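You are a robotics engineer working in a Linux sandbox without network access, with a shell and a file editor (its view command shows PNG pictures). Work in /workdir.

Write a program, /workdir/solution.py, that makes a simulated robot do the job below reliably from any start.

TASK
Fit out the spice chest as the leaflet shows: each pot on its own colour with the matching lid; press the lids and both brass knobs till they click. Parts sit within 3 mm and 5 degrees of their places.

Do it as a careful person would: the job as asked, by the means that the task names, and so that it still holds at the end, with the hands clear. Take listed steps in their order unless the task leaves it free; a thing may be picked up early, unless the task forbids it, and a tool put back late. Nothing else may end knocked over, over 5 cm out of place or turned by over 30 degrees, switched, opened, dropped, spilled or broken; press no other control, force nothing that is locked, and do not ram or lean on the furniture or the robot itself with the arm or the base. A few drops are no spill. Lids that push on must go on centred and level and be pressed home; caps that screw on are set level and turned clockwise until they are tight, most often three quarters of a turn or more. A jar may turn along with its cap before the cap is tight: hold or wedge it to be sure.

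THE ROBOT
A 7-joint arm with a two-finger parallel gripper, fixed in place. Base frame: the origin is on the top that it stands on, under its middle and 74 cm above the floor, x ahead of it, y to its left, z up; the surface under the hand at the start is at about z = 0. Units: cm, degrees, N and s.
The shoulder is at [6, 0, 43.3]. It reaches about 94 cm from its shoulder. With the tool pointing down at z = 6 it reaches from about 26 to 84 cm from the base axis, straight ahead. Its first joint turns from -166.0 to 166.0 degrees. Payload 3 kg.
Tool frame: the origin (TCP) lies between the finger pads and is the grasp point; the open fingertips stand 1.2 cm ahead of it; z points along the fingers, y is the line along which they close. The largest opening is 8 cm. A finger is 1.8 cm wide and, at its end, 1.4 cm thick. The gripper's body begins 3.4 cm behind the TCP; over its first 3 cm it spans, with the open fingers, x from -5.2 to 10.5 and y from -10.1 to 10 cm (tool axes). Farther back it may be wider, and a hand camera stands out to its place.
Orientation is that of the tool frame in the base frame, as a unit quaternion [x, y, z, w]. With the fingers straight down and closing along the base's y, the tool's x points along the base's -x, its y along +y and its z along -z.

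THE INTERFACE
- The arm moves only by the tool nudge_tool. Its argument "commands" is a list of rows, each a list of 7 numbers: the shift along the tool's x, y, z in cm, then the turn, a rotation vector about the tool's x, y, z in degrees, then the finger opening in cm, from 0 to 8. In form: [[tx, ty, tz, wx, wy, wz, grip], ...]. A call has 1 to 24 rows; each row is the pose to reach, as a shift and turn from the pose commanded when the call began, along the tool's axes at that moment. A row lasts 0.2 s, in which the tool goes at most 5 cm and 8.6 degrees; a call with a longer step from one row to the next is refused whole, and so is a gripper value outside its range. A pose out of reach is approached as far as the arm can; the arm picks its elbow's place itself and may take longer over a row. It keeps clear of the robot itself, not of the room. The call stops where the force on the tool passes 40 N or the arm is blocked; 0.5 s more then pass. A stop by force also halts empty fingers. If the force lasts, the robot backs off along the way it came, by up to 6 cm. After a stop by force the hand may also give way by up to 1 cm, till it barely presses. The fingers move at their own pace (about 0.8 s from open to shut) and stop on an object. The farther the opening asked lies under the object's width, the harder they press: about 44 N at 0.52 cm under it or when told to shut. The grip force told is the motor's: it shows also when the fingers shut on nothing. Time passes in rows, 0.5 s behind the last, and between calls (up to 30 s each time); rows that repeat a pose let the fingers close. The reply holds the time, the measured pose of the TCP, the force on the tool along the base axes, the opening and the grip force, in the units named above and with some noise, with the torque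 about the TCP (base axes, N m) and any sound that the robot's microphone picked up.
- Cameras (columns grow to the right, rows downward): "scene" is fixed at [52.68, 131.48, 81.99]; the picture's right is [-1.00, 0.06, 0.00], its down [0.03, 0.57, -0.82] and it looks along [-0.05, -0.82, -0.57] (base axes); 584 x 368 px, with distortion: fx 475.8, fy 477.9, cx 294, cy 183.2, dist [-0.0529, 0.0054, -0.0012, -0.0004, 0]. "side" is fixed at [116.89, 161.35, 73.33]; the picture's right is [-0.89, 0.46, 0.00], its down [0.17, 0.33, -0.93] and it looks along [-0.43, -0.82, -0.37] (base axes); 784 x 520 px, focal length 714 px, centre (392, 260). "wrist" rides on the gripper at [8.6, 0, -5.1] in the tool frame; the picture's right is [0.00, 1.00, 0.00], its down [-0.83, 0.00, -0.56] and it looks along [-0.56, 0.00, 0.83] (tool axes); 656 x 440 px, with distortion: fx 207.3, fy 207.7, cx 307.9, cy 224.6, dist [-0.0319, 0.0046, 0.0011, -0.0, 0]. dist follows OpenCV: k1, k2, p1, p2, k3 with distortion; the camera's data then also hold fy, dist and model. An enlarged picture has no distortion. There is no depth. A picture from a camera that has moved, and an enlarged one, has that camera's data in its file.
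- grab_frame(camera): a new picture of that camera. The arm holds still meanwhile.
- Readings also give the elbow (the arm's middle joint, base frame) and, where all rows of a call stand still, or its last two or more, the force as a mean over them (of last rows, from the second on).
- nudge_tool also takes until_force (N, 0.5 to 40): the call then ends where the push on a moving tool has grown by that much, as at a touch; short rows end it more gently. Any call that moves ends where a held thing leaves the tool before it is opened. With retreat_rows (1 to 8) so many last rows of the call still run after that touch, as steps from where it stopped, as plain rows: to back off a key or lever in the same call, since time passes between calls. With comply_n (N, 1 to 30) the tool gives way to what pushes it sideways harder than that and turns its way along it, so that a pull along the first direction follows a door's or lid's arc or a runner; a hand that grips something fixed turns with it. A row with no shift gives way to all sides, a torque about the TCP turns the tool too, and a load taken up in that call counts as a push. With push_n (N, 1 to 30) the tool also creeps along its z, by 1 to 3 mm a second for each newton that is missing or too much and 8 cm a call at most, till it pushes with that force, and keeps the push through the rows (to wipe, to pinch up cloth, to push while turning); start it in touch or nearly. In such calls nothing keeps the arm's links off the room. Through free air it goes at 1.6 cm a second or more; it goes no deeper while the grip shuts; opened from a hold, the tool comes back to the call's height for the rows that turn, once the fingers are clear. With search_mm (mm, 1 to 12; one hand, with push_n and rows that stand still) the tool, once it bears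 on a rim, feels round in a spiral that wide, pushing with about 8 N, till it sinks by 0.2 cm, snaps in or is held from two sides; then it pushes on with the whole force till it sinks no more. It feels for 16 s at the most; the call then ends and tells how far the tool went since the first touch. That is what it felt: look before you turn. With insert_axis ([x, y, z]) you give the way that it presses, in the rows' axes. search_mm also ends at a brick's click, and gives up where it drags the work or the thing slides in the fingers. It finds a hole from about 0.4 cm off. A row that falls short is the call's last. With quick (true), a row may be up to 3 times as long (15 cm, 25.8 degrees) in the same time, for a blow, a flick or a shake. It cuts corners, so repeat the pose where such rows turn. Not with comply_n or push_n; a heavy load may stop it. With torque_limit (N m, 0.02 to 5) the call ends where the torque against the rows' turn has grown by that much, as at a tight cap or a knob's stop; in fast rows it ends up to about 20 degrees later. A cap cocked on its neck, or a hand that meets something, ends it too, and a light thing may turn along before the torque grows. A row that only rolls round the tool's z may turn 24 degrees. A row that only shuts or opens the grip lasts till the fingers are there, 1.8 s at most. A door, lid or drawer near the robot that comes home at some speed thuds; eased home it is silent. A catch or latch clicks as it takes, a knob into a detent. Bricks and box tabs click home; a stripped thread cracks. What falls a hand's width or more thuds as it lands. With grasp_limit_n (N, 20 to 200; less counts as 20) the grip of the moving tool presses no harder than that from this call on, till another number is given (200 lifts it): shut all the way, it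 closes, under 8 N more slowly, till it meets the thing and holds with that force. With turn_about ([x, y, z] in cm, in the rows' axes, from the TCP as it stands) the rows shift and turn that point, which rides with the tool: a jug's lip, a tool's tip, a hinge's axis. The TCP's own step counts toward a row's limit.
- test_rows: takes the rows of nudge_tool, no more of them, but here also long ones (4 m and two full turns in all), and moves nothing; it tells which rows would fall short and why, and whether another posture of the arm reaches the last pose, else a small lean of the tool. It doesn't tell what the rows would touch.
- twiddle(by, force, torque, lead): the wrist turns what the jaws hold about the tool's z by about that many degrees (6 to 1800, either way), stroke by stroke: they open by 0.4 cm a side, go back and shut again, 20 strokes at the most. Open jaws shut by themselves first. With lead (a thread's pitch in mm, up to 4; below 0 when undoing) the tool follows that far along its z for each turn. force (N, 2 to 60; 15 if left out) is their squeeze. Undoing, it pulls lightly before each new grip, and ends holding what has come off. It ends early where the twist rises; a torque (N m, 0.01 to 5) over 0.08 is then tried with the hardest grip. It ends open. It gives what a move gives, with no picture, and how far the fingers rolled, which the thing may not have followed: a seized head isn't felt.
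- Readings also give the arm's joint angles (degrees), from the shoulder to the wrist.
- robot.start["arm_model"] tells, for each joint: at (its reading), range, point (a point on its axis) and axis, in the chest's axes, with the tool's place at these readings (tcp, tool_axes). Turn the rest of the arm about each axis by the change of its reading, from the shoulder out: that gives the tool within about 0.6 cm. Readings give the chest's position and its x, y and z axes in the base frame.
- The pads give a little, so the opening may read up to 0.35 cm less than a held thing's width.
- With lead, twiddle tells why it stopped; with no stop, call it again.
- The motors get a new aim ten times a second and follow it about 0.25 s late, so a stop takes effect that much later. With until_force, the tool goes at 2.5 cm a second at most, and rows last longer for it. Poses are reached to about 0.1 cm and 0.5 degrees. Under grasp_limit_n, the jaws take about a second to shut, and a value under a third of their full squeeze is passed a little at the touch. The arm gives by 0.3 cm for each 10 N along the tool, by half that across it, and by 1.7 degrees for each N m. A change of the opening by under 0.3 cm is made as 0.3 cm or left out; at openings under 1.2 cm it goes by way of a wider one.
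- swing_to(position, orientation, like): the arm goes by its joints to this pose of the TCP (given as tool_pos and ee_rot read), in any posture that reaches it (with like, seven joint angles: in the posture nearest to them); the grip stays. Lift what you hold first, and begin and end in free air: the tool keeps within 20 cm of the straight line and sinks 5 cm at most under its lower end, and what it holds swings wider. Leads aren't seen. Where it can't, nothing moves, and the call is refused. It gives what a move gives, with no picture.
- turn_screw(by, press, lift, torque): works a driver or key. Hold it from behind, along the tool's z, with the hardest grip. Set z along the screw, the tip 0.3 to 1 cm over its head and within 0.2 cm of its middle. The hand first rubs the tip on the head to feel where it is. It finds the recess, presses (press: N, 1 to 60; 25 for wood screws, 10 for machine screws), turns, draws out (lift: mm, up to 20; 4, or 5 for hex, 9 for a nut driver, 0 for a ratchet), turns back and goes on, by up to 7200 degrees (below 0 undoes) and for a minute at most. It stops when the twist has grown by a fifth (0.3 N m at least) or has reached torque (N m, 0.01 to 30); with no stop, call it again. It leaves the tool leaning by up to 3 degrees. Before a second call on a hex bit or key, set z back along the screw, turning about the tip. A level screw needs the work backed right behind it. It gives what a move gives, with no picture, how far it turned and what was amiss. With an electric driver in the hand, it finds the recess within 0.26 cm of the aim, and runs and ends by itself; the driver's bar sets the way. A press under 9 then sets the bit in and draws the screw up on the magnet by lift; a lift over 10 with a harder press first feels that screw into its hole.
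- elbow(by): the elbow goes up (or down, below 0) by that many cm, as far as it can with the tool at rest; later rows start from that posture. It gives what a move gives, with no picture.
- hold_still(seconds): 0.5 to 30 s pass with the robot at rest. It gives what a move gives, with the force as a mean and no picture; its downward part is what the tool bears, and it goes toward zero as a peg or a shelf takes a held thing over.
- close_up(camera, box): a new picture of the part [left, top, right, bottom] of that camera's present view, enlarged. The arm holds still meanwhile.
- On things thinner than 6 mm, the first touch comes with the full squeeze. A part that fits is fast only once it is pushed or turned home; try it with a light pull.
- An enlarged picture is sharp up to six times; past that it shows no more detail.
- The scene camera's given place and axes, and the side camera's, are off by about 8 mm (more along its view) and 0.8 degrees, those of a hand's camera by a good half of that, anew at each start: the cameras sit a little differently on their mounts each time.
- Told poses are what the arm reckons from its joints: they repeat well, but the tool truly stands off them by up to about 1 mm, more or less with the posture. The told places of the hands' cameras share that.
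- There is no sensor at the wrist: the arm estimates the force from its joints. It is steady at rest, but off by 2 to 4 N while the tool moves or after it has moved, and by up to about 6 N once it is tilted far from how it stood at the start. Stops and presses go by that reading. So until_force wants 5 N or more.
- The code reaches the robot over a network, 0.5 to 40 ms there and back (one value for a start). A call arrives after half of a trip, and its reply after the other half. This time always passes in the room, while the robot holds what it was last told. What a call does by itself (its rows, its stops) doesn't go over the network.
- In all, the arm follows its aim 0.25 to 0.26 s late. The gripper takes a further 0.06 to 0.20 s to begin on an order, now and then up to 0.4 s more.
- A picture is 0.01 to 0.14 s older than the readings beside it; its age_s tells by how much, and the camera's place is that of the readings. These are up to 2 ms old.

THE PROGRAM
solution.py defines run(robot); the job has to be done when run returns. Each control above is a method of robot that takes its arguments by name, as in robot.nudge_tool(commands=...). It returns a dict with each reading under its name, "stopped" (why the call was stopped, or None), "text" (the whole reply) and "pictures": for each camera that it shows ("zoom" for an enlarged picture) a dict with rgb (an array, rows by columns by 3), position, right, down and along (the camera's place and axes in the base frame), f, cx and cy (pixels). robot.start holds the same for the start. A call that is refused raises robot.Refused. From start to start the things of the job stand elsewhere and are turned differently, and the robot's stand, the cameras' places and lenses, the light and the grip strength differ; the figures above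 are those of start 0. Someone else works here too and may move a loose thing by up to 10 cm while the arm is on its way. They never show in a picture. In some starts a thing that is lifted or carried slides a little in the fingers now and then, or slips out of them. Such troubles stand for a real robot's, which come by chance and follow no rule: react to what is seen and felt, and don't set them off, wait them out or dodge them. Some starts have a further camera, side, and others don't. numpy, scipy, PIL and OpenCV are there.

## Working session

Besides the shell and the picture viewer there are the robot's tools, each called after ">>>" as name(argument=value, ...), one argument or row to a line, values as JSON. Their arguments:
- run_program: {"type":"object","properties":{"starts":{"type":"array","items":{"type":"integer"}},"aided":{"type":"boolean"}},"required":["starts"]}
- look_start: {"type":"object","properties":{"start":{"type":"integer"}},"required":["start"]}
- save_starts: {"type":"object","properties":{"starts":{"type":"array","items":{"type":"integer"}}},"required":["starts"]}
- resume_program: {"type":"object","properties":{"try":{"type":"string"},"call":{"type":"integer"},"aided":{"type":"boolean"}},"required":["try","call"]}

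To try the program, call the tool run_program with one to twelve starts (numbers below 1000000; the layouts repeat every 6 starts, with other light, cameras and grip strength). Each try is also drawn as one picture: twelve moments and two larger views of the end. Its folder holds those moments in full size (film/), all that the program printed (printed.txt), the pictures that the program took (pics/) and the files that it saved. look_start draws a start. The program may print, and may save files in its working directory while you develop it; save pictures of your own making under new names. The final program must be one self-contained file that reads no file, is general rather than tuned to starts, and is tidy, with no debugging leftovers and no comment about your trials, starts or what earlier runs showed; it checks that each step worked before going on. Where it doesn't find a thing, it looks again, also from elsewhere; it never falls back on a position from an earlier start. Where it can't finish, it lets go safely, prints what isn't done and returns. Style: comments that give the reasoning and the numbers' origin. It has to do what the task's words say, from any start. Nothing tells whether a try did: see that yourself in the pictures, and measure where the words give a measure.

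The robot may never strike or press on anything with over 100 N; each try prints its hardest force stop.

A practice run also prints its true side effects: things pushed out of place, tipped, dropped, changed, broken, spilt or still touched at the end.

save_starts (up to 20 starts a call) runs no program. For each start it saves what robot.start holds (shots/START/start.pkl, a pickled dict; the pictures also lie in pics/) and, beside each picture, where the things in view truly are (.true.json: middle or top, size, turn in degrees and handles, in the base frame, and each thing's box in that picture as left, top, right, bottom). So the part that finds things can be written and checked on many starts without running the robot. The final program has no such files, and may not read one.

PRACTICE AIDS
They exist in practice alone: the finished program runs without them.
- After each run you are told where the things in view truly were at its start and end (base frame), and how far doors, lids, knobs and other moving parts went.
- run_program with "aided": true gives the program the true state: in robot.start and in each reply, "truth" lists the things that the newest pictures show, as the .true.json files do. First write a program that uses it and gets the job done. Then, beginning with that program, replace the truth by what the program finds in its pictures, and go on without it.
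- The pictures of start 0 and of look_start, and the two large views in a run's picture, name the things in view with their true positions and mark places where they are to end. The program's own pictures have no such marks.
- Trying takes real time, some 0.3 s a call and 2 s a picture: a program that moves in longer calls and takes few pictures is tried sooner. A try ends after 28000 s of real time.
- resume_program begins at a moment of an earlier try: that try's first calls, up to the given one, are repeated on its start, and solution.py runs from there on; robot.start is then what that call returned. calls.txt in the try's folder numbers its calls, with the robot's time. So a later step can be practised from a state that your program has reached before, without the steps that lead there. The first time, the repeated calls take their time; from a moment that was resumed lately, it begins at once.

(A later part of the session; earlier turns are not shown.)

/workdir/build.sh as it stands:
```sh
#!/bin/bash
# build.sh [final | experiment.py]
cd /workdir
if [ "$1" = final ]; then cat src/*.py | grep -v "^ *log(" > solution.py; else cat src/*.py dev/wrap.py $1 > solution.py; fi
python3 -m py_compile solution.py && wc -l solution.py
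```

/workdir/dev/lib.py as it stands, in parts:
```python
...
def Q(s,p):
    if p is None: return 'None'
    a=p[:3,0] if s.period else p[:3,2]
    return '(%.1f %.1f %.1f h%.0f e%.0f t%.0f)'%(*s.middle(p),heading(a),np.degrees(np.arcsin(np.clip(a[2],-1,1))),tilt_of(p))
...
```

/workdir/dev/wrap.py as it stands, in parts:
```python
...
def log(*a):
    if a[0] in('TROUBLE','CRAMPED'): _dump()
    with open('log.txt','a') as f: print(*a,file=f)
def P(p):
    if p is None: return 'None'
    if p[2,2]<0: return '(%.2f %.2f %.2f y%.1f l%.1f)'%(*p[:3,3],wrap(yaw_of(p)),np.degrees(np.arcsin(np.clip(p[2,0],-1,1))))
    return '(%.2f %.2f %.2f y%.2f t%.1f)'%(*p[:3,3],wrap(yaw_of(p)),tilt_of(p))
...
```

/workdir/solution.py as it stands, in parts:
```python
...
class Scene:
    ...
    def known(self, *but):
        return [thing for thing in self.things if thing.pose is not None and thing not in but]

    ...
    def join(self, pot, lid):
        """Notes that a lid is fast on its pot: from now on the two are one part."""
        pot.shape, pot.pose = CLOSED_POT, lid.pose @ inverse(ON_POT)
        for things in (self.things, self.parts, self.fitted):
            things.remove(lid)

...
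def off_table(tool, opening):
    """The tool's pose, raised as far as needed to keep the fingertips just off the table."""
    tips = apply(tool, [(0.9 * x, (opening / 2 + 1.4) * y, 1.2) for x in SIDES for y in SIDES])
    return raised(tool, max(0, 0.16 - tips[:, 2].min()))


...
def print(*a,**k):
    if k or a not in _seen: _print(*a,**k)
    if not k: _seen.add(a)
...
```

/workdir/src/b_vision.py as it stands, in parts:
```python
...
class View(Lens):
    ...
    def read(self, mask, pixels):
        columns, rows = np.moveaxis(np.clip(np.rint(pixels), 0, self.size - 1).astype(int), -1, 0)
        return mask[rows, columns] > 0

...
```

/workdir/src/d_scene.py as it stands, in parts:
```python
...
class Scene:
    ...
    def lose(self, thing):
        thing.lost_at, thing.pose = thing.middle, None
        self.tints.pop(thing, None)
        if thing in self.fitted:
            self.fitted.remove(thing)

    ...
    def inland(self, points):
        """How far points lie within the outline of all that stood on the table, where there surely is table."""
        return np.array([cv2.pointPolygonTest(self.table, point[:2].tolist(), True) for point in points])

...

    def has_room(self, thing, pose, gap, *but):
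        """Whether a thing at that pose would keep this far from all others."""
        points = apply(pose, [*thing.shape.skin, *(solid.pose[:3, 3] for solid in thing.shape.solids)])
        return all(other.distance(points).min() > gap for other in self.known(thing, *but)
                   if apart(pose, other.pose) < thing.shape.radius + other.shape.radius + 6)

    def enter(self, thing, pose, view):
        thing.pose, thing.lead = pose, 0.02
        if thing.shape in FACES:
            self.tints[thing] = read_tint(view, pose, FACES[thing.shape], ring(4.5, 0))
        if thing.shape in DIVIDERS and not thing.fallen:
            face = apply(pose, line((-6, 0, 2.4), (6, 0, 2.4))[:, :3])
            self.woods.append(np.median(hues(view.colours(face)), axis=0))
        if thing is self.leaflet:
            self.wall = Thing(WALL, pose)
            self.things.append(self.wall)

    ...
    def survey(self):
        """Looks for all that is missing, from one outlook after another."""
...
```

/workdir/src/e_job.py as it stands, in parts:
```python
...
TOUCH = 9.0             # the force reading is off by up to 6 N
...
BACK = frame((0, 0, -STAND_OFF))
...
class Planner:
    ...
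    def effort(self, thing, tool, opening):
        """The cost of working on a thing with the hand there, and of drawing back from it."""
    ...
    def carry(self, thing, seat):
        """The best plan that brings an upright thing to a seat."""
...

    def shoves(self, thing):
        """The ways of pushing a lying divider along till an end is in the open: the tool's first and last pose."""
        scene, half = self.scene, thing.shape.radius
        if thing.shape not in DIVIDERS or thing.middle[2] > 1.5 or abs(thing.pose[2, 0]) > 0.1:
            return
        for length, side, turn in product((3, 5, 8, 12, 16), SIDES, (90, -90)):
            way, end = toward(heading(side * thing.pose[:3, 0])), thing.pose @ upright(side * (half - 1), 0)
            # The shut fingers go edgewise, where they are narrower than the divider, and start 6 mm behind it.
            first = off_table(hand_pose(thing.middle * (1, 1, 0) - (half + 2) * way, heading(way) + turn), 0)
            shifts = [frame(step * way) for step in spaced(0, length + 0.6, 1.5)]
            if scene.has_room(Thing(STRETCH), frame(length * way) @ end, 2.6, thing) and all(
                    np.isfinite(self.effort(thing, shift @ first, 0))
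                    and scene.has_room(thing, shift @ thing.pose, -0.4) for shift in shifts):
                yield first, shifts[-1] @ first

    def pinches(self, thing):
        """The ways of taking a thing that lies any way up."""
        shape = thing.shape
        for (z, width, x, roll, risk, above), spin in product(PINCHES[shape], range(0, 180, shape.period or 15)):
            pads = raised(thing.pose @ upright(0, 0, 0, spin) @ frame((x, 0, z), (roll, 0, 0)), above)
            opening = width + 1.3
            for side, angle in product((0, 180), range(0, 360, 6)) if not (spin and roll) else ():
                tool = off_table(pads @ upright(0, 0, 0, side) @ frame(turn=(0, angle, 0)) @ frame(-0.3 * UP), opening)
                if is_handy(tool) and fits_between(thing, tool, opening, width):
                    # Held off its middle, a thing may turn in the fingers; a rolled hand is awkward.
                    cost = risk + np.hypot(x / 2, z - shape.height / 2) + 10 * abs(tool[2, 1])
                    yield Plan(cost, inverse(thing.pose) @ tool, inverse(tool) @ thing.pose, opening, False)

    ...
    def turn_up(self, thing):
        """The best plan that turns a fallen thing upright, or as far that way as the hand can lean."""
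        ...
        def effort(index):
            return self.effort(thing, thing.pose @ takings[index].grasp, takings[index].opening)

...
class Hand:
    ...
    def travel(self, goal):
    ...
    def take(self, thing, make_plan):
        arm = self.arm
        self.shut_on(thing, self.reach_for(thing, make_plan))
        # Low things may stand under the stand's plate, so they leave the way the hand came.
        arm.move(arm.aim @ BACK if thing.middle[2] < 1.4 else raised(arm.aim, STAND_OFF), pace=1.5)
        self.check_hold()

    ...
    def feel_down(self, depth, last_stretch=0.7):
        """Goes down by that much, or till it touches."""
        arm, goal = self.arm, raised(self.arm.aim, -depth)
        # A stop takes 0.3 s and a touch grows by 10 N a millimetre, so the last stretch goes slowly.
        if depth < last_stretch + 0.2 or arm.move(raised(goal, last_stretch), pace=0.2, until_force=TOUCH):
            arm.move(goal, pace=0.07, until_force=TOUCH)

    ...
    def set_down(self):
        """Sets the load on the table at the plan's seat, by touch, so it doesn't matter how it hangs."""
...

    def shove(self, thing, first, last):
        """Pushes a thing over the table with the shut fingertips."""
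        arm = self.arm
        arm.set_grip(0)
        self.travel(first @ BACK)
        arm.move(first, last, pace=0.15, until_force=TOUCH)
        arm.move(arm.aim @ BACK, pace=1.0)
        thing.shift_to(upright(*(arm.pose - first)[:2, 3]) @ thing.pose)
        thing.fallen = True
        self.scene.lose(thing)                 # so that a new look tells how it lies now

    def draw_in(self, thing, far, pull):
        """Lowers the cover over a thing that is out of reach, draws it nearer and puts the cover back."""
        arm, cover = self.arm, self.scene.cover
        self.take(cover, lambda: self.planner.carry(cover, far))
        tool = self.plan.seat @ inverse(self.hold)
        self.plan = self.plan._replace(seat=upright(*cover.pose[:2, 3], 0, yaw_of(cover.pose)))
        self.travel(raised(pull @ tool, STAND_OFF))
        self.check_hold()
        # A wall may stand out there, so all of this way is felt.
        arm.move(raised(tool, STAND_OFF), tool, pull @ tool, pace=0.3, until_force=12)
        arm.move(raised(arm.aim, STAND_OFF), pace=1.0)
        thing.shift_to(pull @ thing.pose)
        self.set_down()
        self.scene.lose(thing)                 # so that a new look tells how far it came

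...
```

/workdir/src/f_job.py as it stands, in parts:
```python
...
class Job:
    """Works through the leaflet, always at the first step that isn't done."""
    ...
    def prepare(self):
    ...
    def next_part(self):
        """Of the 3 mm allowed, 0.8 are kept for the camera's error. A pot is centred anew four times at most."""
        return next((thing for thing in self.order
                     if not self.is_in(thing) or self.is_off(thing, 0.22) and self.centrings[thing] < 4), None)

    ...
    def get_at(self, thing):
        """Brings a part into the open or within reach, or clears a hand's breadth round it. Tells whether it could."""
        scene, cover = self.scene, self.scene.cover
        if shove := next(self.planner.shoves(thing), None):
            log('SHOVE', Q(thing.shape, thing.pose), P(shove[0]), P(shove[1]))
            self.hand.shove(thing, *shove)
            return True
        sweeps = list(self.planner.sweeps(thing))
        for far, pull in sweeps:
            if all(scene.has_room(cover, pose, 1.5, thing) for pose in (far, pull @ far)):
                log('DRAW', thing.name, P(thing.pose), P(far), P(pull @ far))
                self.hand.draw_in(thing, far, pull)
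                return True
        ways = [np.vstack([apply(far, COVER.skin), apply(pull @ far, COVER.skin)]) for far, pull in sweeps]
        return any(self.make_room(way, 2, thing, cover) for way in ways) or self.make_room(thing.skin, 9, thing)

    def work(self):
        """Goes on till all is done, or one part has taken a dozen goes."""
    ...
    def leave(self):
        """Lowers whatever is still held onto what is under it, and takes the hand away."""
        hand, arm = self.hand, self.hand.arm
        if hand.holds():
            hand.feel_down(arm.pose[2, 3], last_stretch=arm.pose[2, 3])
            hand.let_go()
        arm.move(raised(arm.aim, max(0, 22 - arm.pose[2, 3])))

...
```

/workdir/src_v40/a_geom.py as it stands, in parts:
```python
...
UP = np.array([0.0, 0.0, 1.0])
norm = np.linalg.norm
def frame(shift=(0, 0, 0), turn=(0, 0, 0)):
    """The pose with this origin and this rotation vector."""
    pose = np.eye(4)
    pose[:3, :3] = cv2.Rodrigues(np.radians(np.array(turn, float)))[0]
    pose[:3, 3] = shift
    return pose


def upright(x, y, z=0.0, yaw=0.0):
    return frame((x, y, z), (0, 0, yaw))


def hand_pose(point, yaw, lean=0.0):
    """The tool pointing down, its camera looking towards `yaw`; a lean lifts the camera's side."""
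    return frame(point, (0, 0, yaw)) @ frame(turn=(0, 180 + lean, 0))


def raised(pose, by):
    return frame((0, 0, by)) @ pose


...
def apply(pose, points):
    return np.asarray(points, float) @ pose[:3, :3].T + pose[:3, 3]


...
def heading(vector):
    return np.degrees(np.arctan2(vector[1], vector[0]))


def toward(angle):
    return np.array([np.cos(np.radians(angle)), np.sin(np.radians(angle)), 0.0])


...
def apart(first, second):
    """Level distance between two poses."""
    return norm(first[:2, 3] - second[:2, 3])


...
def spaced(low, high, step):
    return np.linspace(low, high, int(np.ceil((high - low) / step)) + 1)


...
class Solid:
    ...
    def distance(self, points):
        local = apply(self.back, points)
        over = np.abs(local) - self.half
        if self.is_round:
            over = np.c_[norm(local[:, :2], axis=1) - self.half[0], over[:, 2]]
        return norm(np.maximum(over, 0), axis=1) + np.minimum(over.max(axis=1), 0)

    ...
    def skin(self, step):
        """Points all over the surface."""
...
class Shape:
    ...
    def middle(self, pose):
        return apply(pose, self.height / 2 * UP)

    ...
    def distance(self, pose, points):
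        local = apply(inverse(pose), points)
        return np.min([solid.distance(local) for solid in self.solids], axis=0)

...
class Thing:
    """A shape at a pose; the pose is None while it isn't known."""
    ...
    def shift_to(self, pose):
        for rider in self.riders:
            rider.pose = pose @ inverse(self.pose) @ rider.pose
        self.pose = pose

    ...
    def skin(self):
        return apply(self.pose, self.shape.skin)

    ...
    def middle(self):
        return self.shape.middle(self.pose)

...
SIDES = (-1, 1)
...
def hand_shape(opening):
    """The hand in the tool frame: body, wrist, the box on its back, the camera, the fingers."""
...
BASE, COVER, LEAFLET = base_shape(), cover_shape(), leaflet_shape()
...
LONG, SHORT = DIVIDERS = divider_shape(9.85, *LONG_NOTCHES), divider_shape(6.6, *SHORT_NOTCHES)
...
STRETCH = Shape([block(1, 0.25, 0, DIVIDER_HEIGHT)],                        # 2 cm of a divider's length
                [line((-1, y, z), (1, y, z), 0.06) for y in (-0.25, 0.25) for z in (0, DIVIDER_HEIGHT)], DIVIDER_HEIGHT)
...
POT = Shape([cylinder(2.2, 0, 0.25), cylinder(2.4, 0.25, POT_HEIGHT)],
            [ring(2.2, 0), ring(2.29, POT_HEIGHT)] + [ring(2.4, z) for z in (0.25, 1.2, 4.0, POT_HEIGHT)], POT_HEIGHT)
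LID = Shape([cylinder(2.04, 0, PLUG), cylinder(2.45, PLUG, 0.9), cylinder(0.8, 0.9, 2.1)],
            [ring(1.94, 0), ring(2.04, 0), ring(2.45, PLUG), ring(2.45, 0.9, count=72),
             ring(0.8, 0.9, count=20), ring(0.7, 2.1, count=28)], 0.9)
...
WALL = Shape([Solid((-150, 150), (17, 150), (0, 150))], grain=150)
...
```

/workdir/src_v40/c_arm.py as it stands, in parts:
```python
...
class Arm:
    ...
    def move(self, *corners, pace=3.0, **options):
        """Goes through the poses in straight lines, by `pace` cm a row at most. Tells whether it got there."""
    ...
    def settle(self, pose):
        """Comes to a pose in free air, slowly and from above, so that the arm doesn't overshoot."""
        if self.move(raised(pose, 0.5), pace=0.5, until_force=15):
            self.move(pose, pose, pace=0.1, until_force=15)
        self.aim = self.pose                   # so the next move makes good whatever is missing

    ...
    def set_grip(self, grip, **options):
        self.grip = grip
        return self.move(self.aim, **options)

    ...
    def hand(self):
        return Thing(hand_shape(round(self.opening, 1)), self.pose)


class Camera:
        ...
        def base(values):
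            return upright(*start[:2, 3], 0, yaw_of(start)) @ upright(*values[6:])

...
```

```bash
cd /workdir && cat > dev/x31.py <<'EOF'
def _run(robot):
    job=Job(robot); S=job.scene; H=job.hand; A=S.arm
    job.prepare(); S.survey()
    d=S.dividers[2]; full=list(job.order)
    one=norm(S.base.pose[:2,3]-(40.4,-20.5))<2
    job.order=S.dividers[:2]; job.work()
    hw=BASE.skin[:,1].max()
    cands=[upright(21.0,-29.0,0,2.4)] if one else []
    cands+=[S.base.pose@upright(0,0,0,t)@upright(x,hw+3.8) for x in (0,3,-3) for t in (0,180)]+[S.rack.pose@upright(0,0,0,t)@upright(0,5.3+2.3) for t in (0,180)]
    for c in cands:
        tool=c@hand_pose((0,2.6,3.9),0)
        tools=[t for t in (tool,tool@upright(0,0,0,180)) if all(np.isfinite(job.planner.effort(d,frame(-k*c[:3,1])@t,0)) for k in (0,2))]
        if tools and S.has_room(d,c,.2) and np.isfinite(job.planner.carry(d,c).cost): break
    else: c=None; log('X none')
    if c is not None:
        log('X stand',P(c))
        H.take(d,lambda:job.planner.carry(d,c)); H.set_down()
        t=tools[0]; A.set_grip(0); H.travel(t@BACK); A.move(t,pace=.5,until_force=10); A.move(frame(-2*c[:3,1])@t,pace=.2,until_force=10); A.move(A.aim@BACK)
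        d.fallen=True; S.lose(d); job.shaken=True
    job.order=list(S.dividers); job.work(); log('X dividers',job.next_part() is None)
    if job.next_part() is None:
        p=S.pots['brown']; home=job.homes[p]
        job.order+=[p,S.pots['yellow']]
        job.homes[p]=home@upright(.27,0); job.work(); job.homes[p]=home; log('X open'); job.work()
        job.homes[p]=home@upright(-.15,.22); job.centrings.clear(); job.order+=[S.lids['brown']]; job.work()
        job.homes[p]=home; job.centrings.clear(); log('X closed'); job.work()
    job.leave()
EOF
./build.sh dev/x31.py
```

```text
2253 solution.py
```

>>> run_program(
  starts=[1,0,3,4],
  aided=true,
)

```text
start 1: the program ran to its end; ended at 466 s after 334 calls; force stops 0; side effects: none; picture: runs/049_start1/film.png
truly, at the start (base frame, cm): teak chest base middle [40.4, -20.5, 3.0], turned -179.0 degrees; long divider middle [21.1, -41.3, 2.1], turned -178.0 degrees; short divider middle [20.7, -33.3, 2.1], turned -178.0 degrees; short divider middle [20.9, -37.3, 2.1], turned -178.0 degrees; brown spice pot middle [78.9, -31.6, 2.5], turned -164.0 degrees; red spice pot middle [69.9, -31.3, 2.5], turned -166.0 degrees; yellow spice pot middle [56.0, -3.0, 2.5], turned -161.0 degrees; green spice pot middle [60.8, -16.1, 2.5], turned 178.0 degrees; black spice pot middle [68.7, -9.9, 2.5], turned -179.0 degrees; chest cover middle [50.7, -38.2, 3.9], turned 180.0 degrees; white spice pot middle [79.6, -15.2, 2.5], turned 153.0 degrees; red pot lid middle [17.1, -6.3, 1.1], turned -171.0 degrees; brown pot lid middle [28.5, -5.9, 1.1], turned 174.0 degrees; white pot lid middle [10.6, -27.4, 1.1], turned -167.0 degrees; green pot lid middle [17.7, -14.6, 1.1], turned -143.0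 degrees; black pot lid middle [20.8, -23.9, 1.1], turned -174.0 degrees
truly, at the end (base frame, cm): teak chest base middle [40.4, -20.5, 3.0], turned -179.0 degrees; long divider middle [40.5, -20.5, 3.6], turned 1.0 degrees; short divider middle [37.2, -20.6, 3.6], turned 91.0 degrees; short divider middle [21.2, -30.0, 0.3], turned -178.0 degrees; brown spice pot middle [78.9, -31.6, 2.5], turned -164.0 degrees; red spice pot middle [69.9, -31.3, 2.5], turned -166.0 degrees; yellow spice pot middle [56.0, -3.0, 2.5], turned -161.0 degrees; green spice pot middle [60.8, -16.1, 2.5], turned 178.0 degrees; black spice pot middle [68.7, -9.9, 2.5], turned -179.0 degrees; chest cover middle [50.7, -38.2, 3.9], turned 180.0 degrees; white spice pot middle [79.6, -15.2, 2.5], turned 153.0 degrees; red pot lid middle [17.1, -6.3, 1.1], turned -171.0 degrees; brown pot lid middle [28.5, -5.9, 1.1], turned 174.0 degrees; white pot lid middle [10.6, -27.4, 1.1], turned -167.0 degrees; green pot lid middle [17.7, -14.6, 1.1], turned -143.0 degrees; black pot lid middle [20.8, -23.9, 1.1], turned -174.0 degrees
second short divider: there is no room for the hand

start 0: the program ran to its end; ended at 562 s after 406 calls; force stops 0; side effects: none; picture: runs/049_start0/film.png
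truly, at the start (base frame, cm): teak chest base middle [50.6, 21.3, 3.0], turned -138.0 degrees; long divider middle [49.4, -14.1, 2.1], turned -144.0 degrees; short divider middle [44.7, -7.6, 2.1], turned -144.0 degrees; short divider middle [47.0, -10.8, 2.1], turned -144.0 degrees; brown spice pot middle [83.3, 31.0, 2.5], turned -164.0 degrees; red spice pot middle [76.9, 23.7, 2.5], turned -171.0 degrees; yellow spice pot middle [59.3, 40.9, 2.5], turned -132.0 degrees; green spice pot middle [68.7, 30.7, 2.5], turned -132.0 degrees; black spice pot middle [67.2, 43.1, 2.5], turned -133.0 degrees; chest cover middle [63.6, 7.5, 3.9], turned -134.0 degrees; white spice pot middle [57.6, 54.1, 2.5], turned -165.0 degrees; red pot lid middle [21.1, 0.2, 1.1], turned -111.0 degrees; brown pot lid middle [29.5, 23.9, 1.1], turned -163.0 degrees; white pot lid middle [30.0, -2.4, 1.1], turned -136.0 degrees; green pot lid middle [26.7, 6.8, 1.1], turned -140.0 degrees; black pot lid middle [37.3, 5.7, 1.1], turned -169.0 degrees
truly, at the end (base frame, cm): teak chest base middle [50.6, 21.3, 3.0], turned -138.0 degrees; long divider middle [50.5, 21.3, 3.6], turned -138.0 degrees; short divider middle [44.0, 28.4, 0.3], turned -138.0 degrees; short divider middle [48.1, 19.1, 3.6], turned -48.0 degrees; brown spice pot middle [83.3, 31.0, 2.5], turned -164.0 degrees; red spice pot middle [76.9, 23.7, 2.5], turned -171.0 degrees; yellow spice pot middle [59.3, 40.9, 2.5], turned -132.0 degrees; green spice pot middle [68.7, 30.7, 2.5], turned -132.0 degrees; black spice pot middle [67.2, 43.1, 2.5], turned -133.0 degrees; chest cover middle [63.6, 7.5, 3.9], turned -134.0 degrees; white spice pot middle [57.6, 54.1, 2.5], turned -165.0 degrees; red pot lid middle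 [21.1, 0.2, 1.1], turned -111.0 degrees; brown pot lid middle [29.5, 23.9, 1.1], turned -163.0 degrees; white pot lid middle [30.0, -2.4, 1.1], turned -136.0 degrees; green pot lid middle [26.7, 6.8, 1.1], turned -140.0 degrees; black pot lid middle [37.3, 5.7, 1.1], turned -169.0 degrees
first short divider: it has slid in the fingers
second short divider: there is no room for the hand
second short divider: things aren't as they were last seen

start 3: the program ran to its end; ended at 459 s after 333 calls; force stops 0; side effects: none; picture: runs/049_start3/film.png
truly, at the start (base frame, cm): teak chest base middle [48.1, 20.8, 3.0], turned -139.0 degrees; long divider middle [41.9, -13.7, 2.1], turned -136.0 degrees; short divider middle [36.3, -7.9, 2.1], turned -136.0 degrees; short divider middle [39.1, -10.8, 2.1], turned -136.0 degrees; brown spice pot middle [82.6, 31.8, 2.5], turned -140.0 degrees; red spice pot middle [70.9, 38.0, 2.5], turned -140.0 degrees; yellow spice pot middle [47.2, 38.0, 2.5], turned -134.0 degrees; green spice pot middle [61.4, 37.5, 2.5], turned -125.0 degrees; black spice pot middle [56.8, 49.2, 2.5], turned -113.0 degrees; chest cover middle [65.3, 7.7, 3.9], turned -133.0 degrees; white spice pot middle [72.2, 54.4, 2.5], turned -159.0 degrees; red pot lid middle [20.4, -1.9, 1.1], turned -111.0 degrees; brown pot lid middle [30.8, 11.2, 1.1], turned -125.0 degrees; white pot lid middle [33.6, 0.0, 1.1], turned -136.0 degrees; green pot lid middle [27.2, 21.6, 1.1], turned -156.0 degrees; black pot lid middle [38.7, 4.4, 1.1], turned -135.0 degrees
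truly, at the end (base frame, cm): teak chest base middle [48.1, 20.8, 3.0], turned -139.0 degrees; long divider middle [48.1, 20.8, 3.6], turned -139.0 degrees; short divider middle [41.9, 28.1, 0.3], turned -139.0 degrees; short divider middle [45.7, 18.7, 3.6], turned -49.0 degrees; brown spice pot middle [82.6, 31.8, 2.5], turned -140.0 degrees; red spice pot middle [70.9, 38.0, 2.5], turned -140.0 degrees; yellow spice pot middle [47.2, 38.0, 2.5], turned -134.0 degrees; green spice pot middle [61.4, 37.5, 2.5], turned -125.0 degrees; black spice pot middle [56.8, 49.2, 2.5], turned -113.0 degrees; chest cover middle [65.3, 7.7, 3.9], turned -133.0 degrees; white spice pot middle [72.2, 54.4, 2.5], turned -159.0 degrees; red pot lid middle [20.4, -1.9, 1.1], turned -111.0 degrees; brown pot lid middle [30.8, 11.2, 1.1], turned -125.0 degrees; white pot lid middle [33.6, 0.0, 1.1], turned -136.0 degrees; green pot lid middle [27.2, 21.6, 1.1], turned -156.0 degrees; black pot lid middle [38.7, 4.4, 1.1], turned -135.0 degrees
second short divider: there is no room for the hand

start 4: the program ran to its end; ended at 544 s after 341 calls; force stops 0; side effects: none; picture: runs/049_start4/film.png
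truly, at the start (base frame, cm): teak chest base middle [48.8, 20.3, 3.0], turned -135.0 degrees; long divider middle [42.1, -13.3, 2.1], turned -145.0 degrees; short divider middle [37.5, -6.7, 2.1], turned -145.0 degrees; short divider middle [39.8, -10.0, 2.1], turned -145.0 degrees; brown spice pot middle [77.8, 45.1, 2.5], turned -119.0 degrees; red spice pot middle [73.4, 36.3, 2.5], turned -104.0 degrees; yellow spice pot middle [53.1, 41.7, 2.5], turned -144.0 degrees; green spice pot middle [59.4, 38.0, 2.5], turned -135.0 degrees; black spice pot middle [67.0, 41.4, 2.5], turned -138.0 degrees; chest cover middle [63.3, 10.5, 3.9], turned -139.0 degrees; white spice pot middle [64.1, 50.7, 2.5], turned -133.0 degrees; red pot lid middle [18.6, 14.1, 1.1], turned -167.0 degrees; brown pot lid middle [35.6, 26.8, 1.1], turned -168.0 degrees; white pot lid middle [32.6, 0.2, 1.1], turned -130.0 degrees; green pot lid middle [24.9, 3.2, 1.1], turned -113.0 degrees; black pot lid middle [39.3, 4.2, 1.1], turned -132.0 degrees
truly, at the end (base frame, cm): teak chest base middle [48.8, 20.3, 3.0], turned -135.0 degrees; long divider middle [48.8, 20.3, 3.6], turned -135.0 degrees; short divider middle [44.3, 29.0, 0.3], turned -135.0 degrees; short divider middle [46.5, 18.0, 3.6], turned -45.0 degrees; brown spice pot middle [77.8, 45.1, 2.5], turned -119.0 degrees; red spice pot middle [73.4, 36.3, 2.5], turned -104.0 degrees; yellow spice pot middle [53.1, 41.7, 2.5], turned -144.0 degrees; green spice pot middle [59.4, 38.0, 2.5], turned -135.0 degrees; black spice pot middle [67.0, 41.4, 2.5], turned -138.0 degrees; chest cover middle [63.3, 10.5, 3.9], turned -139.0 degrees; white spice pot middle [64.1, 50.7, 2.5], turned -133.0 degrees; red pot lid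 middle [18.6, 14.1, 1.1], turned -167.0 degrees; brown pot lid middle [35.6, 26.8, 1.1], turned -168.0 degrees; white pot lid middle [32.6, 0.2, 1.1], turned -130.0 degrees; green pot lid middle [24.9, 3.2, 1.1], turned -113.0 degrees; black pot lid middle [39.3, 4.2, 1.1], turned -132.0 degrees
second short divider: there is no room for the hand
second short divider: things aren't as they were last seen
```

```bash
cd /workdir && for s in 1 0 3 4; do echo == $s; grep -n "^X \|SHOVE\|CRAMPED\|TROUBLE\|^PLAN\|^FALLEN" runs/049_start$s/log.txt | sed -n '3,16p' | cut -c1-120; done; ls runs/049_start3/*.pkl | head -30
```

```text
== 1
152:X stand (21.00 -29.00 0.00 y2.40 t0.0)
153:PLAN second short divider (20.85 -37.35 0.50 y2.49 t0.0) 3.5 (21.00 -29.00 0.00 y2.40 t0.0) (23.64 -28.89 3.00 y2.4 
205:FALLEN (21.1 -30.0 0.2 h2 e0 t90) s0.92 v1.00
209:FALLEN (21.1 -30.0 0.2 h2 e0 t90) s0.91 v0.95
210:CRAMPED second short divider
211:TROUBLE second short divider there is no room for the hand (28.27 -30.77 31.01 y-54.3 l30.0) 0.0
234:FALLEN (21.1 -30.0 0.2 h2 e0 t90) s0.91 v1.00
238:FALLEN (21.1 -30.0 0.2 h2 e0 t90) s0.92 v0.95
239:CRAMPED second short divider
240:TROUBLE second short divider there is no room for the hand (28.34 -30.78 31.00 y-54.0 l30.1) 0.0
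263:FALLEN (21.1 -30.0 0.2 h2 e0 t90) s0.91 v1.00
267:FALLEN (21.1 -30.0 0.2 h2 e0 t90) s0.92 v0.95
268:CRAMPED second short divider
269:TROUBLE second short divider there is no room for the hand (28.28 -30.85 30.99 y-54.3 l30.2) 0.0
== 0
164:TROUBLE first short divider it has slid in the fingers (46.47 20.77 7.06 y132.5 l0.0) 0.42
183:PLAN first short divider (37.19 37.02 0.00 y102.06 t0.0) 0.5 (47.95 19.06 1.98 y132.23 t0.0) (46.33 20.84 4.98 y132.
230:X stand (42.81 29.52 -0.03 y42.20 t0.0)
231:PLAN second short divider (44.40 -7.64 0.50 y35.90 t0.0) 1.5 (42.81 29.52 -0.03 y42.20 t0.0) (44.59 31.14 2.97 y42.2
285:FALLEN (43.9 28.3 0.3 h42 e0 t90) s0.94 v1.00
289:FALLEN (43.8 28.4 0.2 h42 e-0 t90) s0.91 v1.00
290:CRAMPED second short divider
291:TROUBLE second short divider there is no room for the hand (46.61 24.10 31.00 y30.8 l25.1) 0.0
314:FALLEN (46.0 25.9 0.2 h42 e-0 t90) s0.80 v0.64
318:FALLEN (46.4 26.0 2.2 h43 e-4 t78) s0.54 v0.84
319:PLAN second short divider (47.46 24.80 1.87 y60.12 t78.3) 110.6 (36.59 35.45 0.25 y-30.00 t90.0) (32.30 39.95 0.51 y
324:TROUBLE second short divider things aren't as they were last seen (41.37 24.34 9.37 y-135.7 l-9.6) 4.46
333:CRAMPED second short divider
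334:TROUBLE second short divider there is no room for the hand (50.43 21.27 30.95 y25.6 l24.3) 4.46
== 3
148:X stand (40.67 29.19 -0.02 y41.42 t0.0)
149:PLAN second short divider (36.18 -7.87 0.50 y44.19 t0.0) 5.2 (40.67 29.19 -0.02 y41.42 t0.0) (42.57 30.87 2.98 y41.4
203:FALLEN (41.8 28.1 0.2 h41 e-0 t90) s0.95 v1.00
207:FALLEN (41.8 28.1 0.2 h41 e-0 t90) s0.90 v1.00
208:CRAMPED second short divider
209:TROUBLE second short divider there is no room for the hand (44.56 24.06 30.96 y31.9 l26.1) 0.0
232:FALLEN (41.8 28.1 0.2 h41 e-0 t90) s0.94 v1.00
236:FALLEN (41.8 28.1 0.2 h41 e-0 t90) s0.85 v1.00
237:CRAMPED second short divider
238:TROUBLE second short divider there is no room for the hand (36.36 33.74 31.03 y48.2 l26.2) 0.0
261:FALLEN (41.8 28.1 0.2 h41 e-0 t90) s0.94 v1.00
265:FALLEN (41.8 28.1 0.2 h41 e-0 t90) s0.85 v1.00
266:CRAMPED second short divider
267:TROUBLE second short divider there is no room for the hand (36.34 33.75 31.00 y48.1 l26.1) 0.0
== 4
143:X stand (43.10 30.27 0.00 y44.86 t0.0)
144:PLAN second short divider (37.60 -6.76 0.50 y34.66 t0.0) 4.0 (43.10 30.27 0.00 y44.86 t0.0) (45.08 32.24 3.00 y44.9 
198:FALLEN (44.4 29.0 0.2 h45 e-0 t90) s0.94 v1.00
202:FALLEN (44.3 29.0 0.2 h45 e-0 t90) s0.90 v1.00
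203:CRAMPED second short divider
204:TROUBLE second short divider there is no room for the hand (47.02 24.75 30.98 y30.8 l25.0) 0.0
227:FALLEN (44.3 29.0 0.2 h45 e-0 t90) s0.94 v1.00
231:FALLEN (44.4 29.0 0.2 h45 e-0 t90) s0.88 v1.00
232:CRAMPED second short divider
233:TROUBLE second short divider there is no room for the hand (38.63 34.95 31.01 y46.8 l25.0) 0.0
256:FALLEN (44.4 29.0 0.2 h45 e-0 t90) s0.94 v1.00
260:FALLEN (44.4 29.0 0.2 h45 e-0 t90) s0.90 v1.00
261:CRAMPED second short divider
262:TROUBLE second short divider there is no room for the hand (38.62 35.03 31.05 y47.0 l24.8) 0.0
runs/049_start3/fits.pkl
runs/049_start3/state178.pkl
runs/049_start3/state192.pkl
runs/049_start3/state206.pkl
runs/049_start3/state220.pkl
runs/049_start3/state234.pkl
runs/049_start3/state248.pkl
runs/049_start3/state262.pkl
runs/049_start3/state276.pkl
runs/049_start3/state290.pkl
runs/049_start3/state304.pkl
runs/049_start3/state318.pkl
runs/049_start3/state332.pkl
runs/049_start3/views000.pkl
runs/049_start3/views020.pkl
runs/049_start3/views040.pkl
runs/049_start3/views060.pkl
runs/049_start3/views080.pkl
runs/049_start3/views100.pkl
runs/049_start3/views120.pkl
runs/049_start3/views140.pkl
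runs/049_start3/views160.pkl
runs/049_start3/views180.pkl
runs/049_start3/views200.pkl
```

```bash
cd /workdir && cp final_v40.py solution.py && cat > dev/q9.py <<'EOF'
from lib import *
import lib
lib.log=lambda *a:0
def load(f,L):
    class Rb: start=pickle.load(open(f'../shots/{L}/start.pkl','rb')); Refused=KeyError
    job=Job(Rb); S=job.scene; st=pickle.load(open(f,'rb'))
    S.wall=Thing(WALL); S.things+=[S.wall,S.rack]
    for t,(n,sh,p,fal,fit_) in zip(S.things,st['things']):
        assert t.shape is getattr(lib,sh),(n,sh)
        t.pose=p; t.fallen=fal
        if fit_ and t not in S.fitted: S.fitted.append(t)
    S.table=st['table']; return job,S
if __name__=='__main__':
  for s in (1,0,3,4):
    job,S=load(sorted(glob.glob(f'../runs/049_start{s}/state*.pkl'))[0],s); d=S.dividers[2]; half=d.shape.radius
    print('==',s,Q(SHORT,d.pose),half)
    for side in SIDES:
        way=toward(heading(side*d.pose[:3,0])); end=d.pose@upright(side*(half-1),0)
        print(' end',[int(S.has_room(Thing(STRETCH),frame(l*way)@end,2.6,d)) for l in (3,5,8,12,16)],'room',''.join(str(int(S.has_room(d,frame(l*way)@d.pose,-.4))) for l in range(17)))
        for turn in (90,-90):
            first=off_table(hand_pose(d.middle*(1,1,0)-(half+2)*way,heading(way)+turn),0)
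            out=[]
            for l in range(0,17,2):
                t=frame(l*way)@first; pts=apply(t,hand_shape(0).skin)
                g,n=min((o.distance(pts).min(),o.name[:5] or 'x') for o in S.known(d)); out.append('%.1f%s%s'%(g,n,'' if np.isfinite(job.planner.effort(d,t,0)) else '!'))
            print('    ',turn,*out)
EOF
cd dev && python3 q9.py; grep -n "def base_shape" -A16 ../src/a_geom.py; grep -n "def hand_pose" -A5 ../src/a_geom.py
```

```text
== 1 None 6.604733151308991
278:def base_shape():
279-    solids = [block(13.8, 7.35, 0, FLOOR)]
280-    edges = [rectangle(-10.6, 10.6, -7.35, 7.35, WALL_TOP), rectangle(-9.5, 9.5, -6.25, 6.25, WALL_TOP)]
281-    edges += [ring(radius, FLOOR + 0.02, x, y, 32) for x, y in SPOTS for radius in (2.0, 2.6)]
282-    for s in SIDES:
283-        solids += [Solid((9.5 * s, 10.6 * s), (-7.35, 7.35), (0, WALL_TOP)),
284-                   Solid((-10.6, 10.6), (6.25 * s, 7.35 * s), (0, WALL_TOP)),
285-                   Solid((10.0 * s, 13.8 * s), (-1.3, 1.3), (0, WALL_TOP))]
286-        edges += [chain([(10.6 * s, -w), (13.8 * s, -w), (13.8 * s, w), (10.6 * s, w)], z, step)
287-                  for w, z, step in ((1.3, WALL_TOP, 0.25), (7.35, FLOOR, 0.5))]
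288-    return Shape(solids, edges, WALL_TOP, 180)
289-
290-
291-def divider_shape(half, notches, notched_edge):
292-    """A board 0.5 thick. Its notches are 0.6 wide and go half way through from its top (1) or foot (-1)."""
293-    z = DIVIDER_HEIGHT
294-    notch_heights = z / 2, z / 2 * (1 + notched_edge)
36:def hand_pose(point, yaw, lean=0.0):
37-    """The tool pointing down, its camera looking towards `yaw`; a lean lifts the camera's side."""
38-    return frame(point, (0, 0, yaw)) @ frame(turn=(0, 180 + lean, 0))
39-
40-
41-def raised(pose, by):
Traceback (most recent call last):
  File "/workdir/dev/q9.py", line 18, in <module>
    way=toward(heading(side*d.pose[:3,0])); end=d.pose@upright(side*(half-1),0)
                            ~~~~~~^^^^^^
TypeError: 'NoneType' object is not subscriptable
```

```bash
cd /workdir/dev && sed -i "s/^    print('==',s,Q(SHORT,d.pose),half)/    x,y,h={1:(21.1,-30,2),0:(43.85,28.35,42),3:(41.8,28.1,41.4),4:(44.35,29,45)}[s]; d.pose=upright(x,y,0,h)@SHORT.lying(0,90); print('==',s,Q(SHORT,d.pose))/" q9.py && python3 q9.py
```

```text
== 1 (21.1 -30.0 0.3 h2 e0 t90)
 end [0, 0, 0, 0, 0] room 11111111111111111
     90 0.2first 0.3first 0.6base 0.6base 0.6base 0.6base 1.1x 1.1x 0.1white!
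     -90 0.2first 0.3first 0.6base 0.6base 0.6base 0.6base 1.1x 1.1x 0.1white!
 end [0, 0, 0, 0, 0] room 11111111111111111
     90 -0.1white! 0.7white 1.1x 1.1x 0.6base 0.6base 0.6base 0.6first 0.2first
     -90 -0.1white! 0.7white 1.1x 1.1x 0.6base 0.6base 0.6base 0.5pin 0.2first
== 0 (43.9 28.4 0.3 h42 e0 t90)
 end [0, 0, 0, 1, 1] room 11111111111111111
     90 -0.2yello! 0.6base 0.6base 0.6base 0.6base -0.1first! -0.1first! 0.2first 0.6base
     -90 -0.2yello! 0.6base 0.6base 0.6base 0.6base 0.3first -0.1first! 0.6base 0.6base
 end [0, 0, 0, 0, 0] room 11111111111111111
     90 0.6base 0.6base -0.1first! -0.2first! 0.6base 0.6base 0.6base 0.6base -0.1yello!
     -90 0.6base 0.6base 0.0first! 0.0first! 0.6base 0.6base 0.6base 0.6base -0.1yello!
== 3 (41.8 28.1 0.3 h41 e0 t90)
 end [0, 0, 0, 0, 0] room 11111111111111111
     90 -0.2yello! -0.2yello! -0.2yello! -0.2yello! -0.2yello! 0.2yello 0.6first 0.6first 0.6base
     -90 -0.2yello! -0.2yello! -0.2yello! -0.2yello! -0.2yello! 0.2yello 0.6base 0.6base 0.6base
 end [0, 0, 0, 0, 0] room 11111111111111111
     90 0.6base 0.6base 0.6base 0.6base -0.2yello! -0.2yello! -0.2yello! -0.2yello! -0.2yello!
     -90 0.6base 0.6base 0.6first 0.6first -0.2yello! -0.2yello! -0.2yello! -0.2yello! -0.2yello!
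== 4 (44.4 29.0 0.3 h45 e0 t90)
 end [0, 0, 0, 0, 1] room 11111111111111111
     90 -0.2yello! -0.2yello! -0.2yello! 0.3yello 0.6base 0.6base 0.6base 0.6first 0.6first
     -90 -0.2yello! -0.2yello! -0.2yello! 0.3yello 0.6base 0.6base 0.6base 0.6base 0.6base
 end [0, 0, 0, 0, 0] room 11111111111111111
     90 0.6base 0.6base 0.6base 0.6base 0.6base 0.6base -0.2yello! -0.2yello! -0.2yello!
     -90 0.6base 0.6first 0.6first 0.6base 0.6base 0.6base -0.2yello! -0.2yello! -0.2yello!
```

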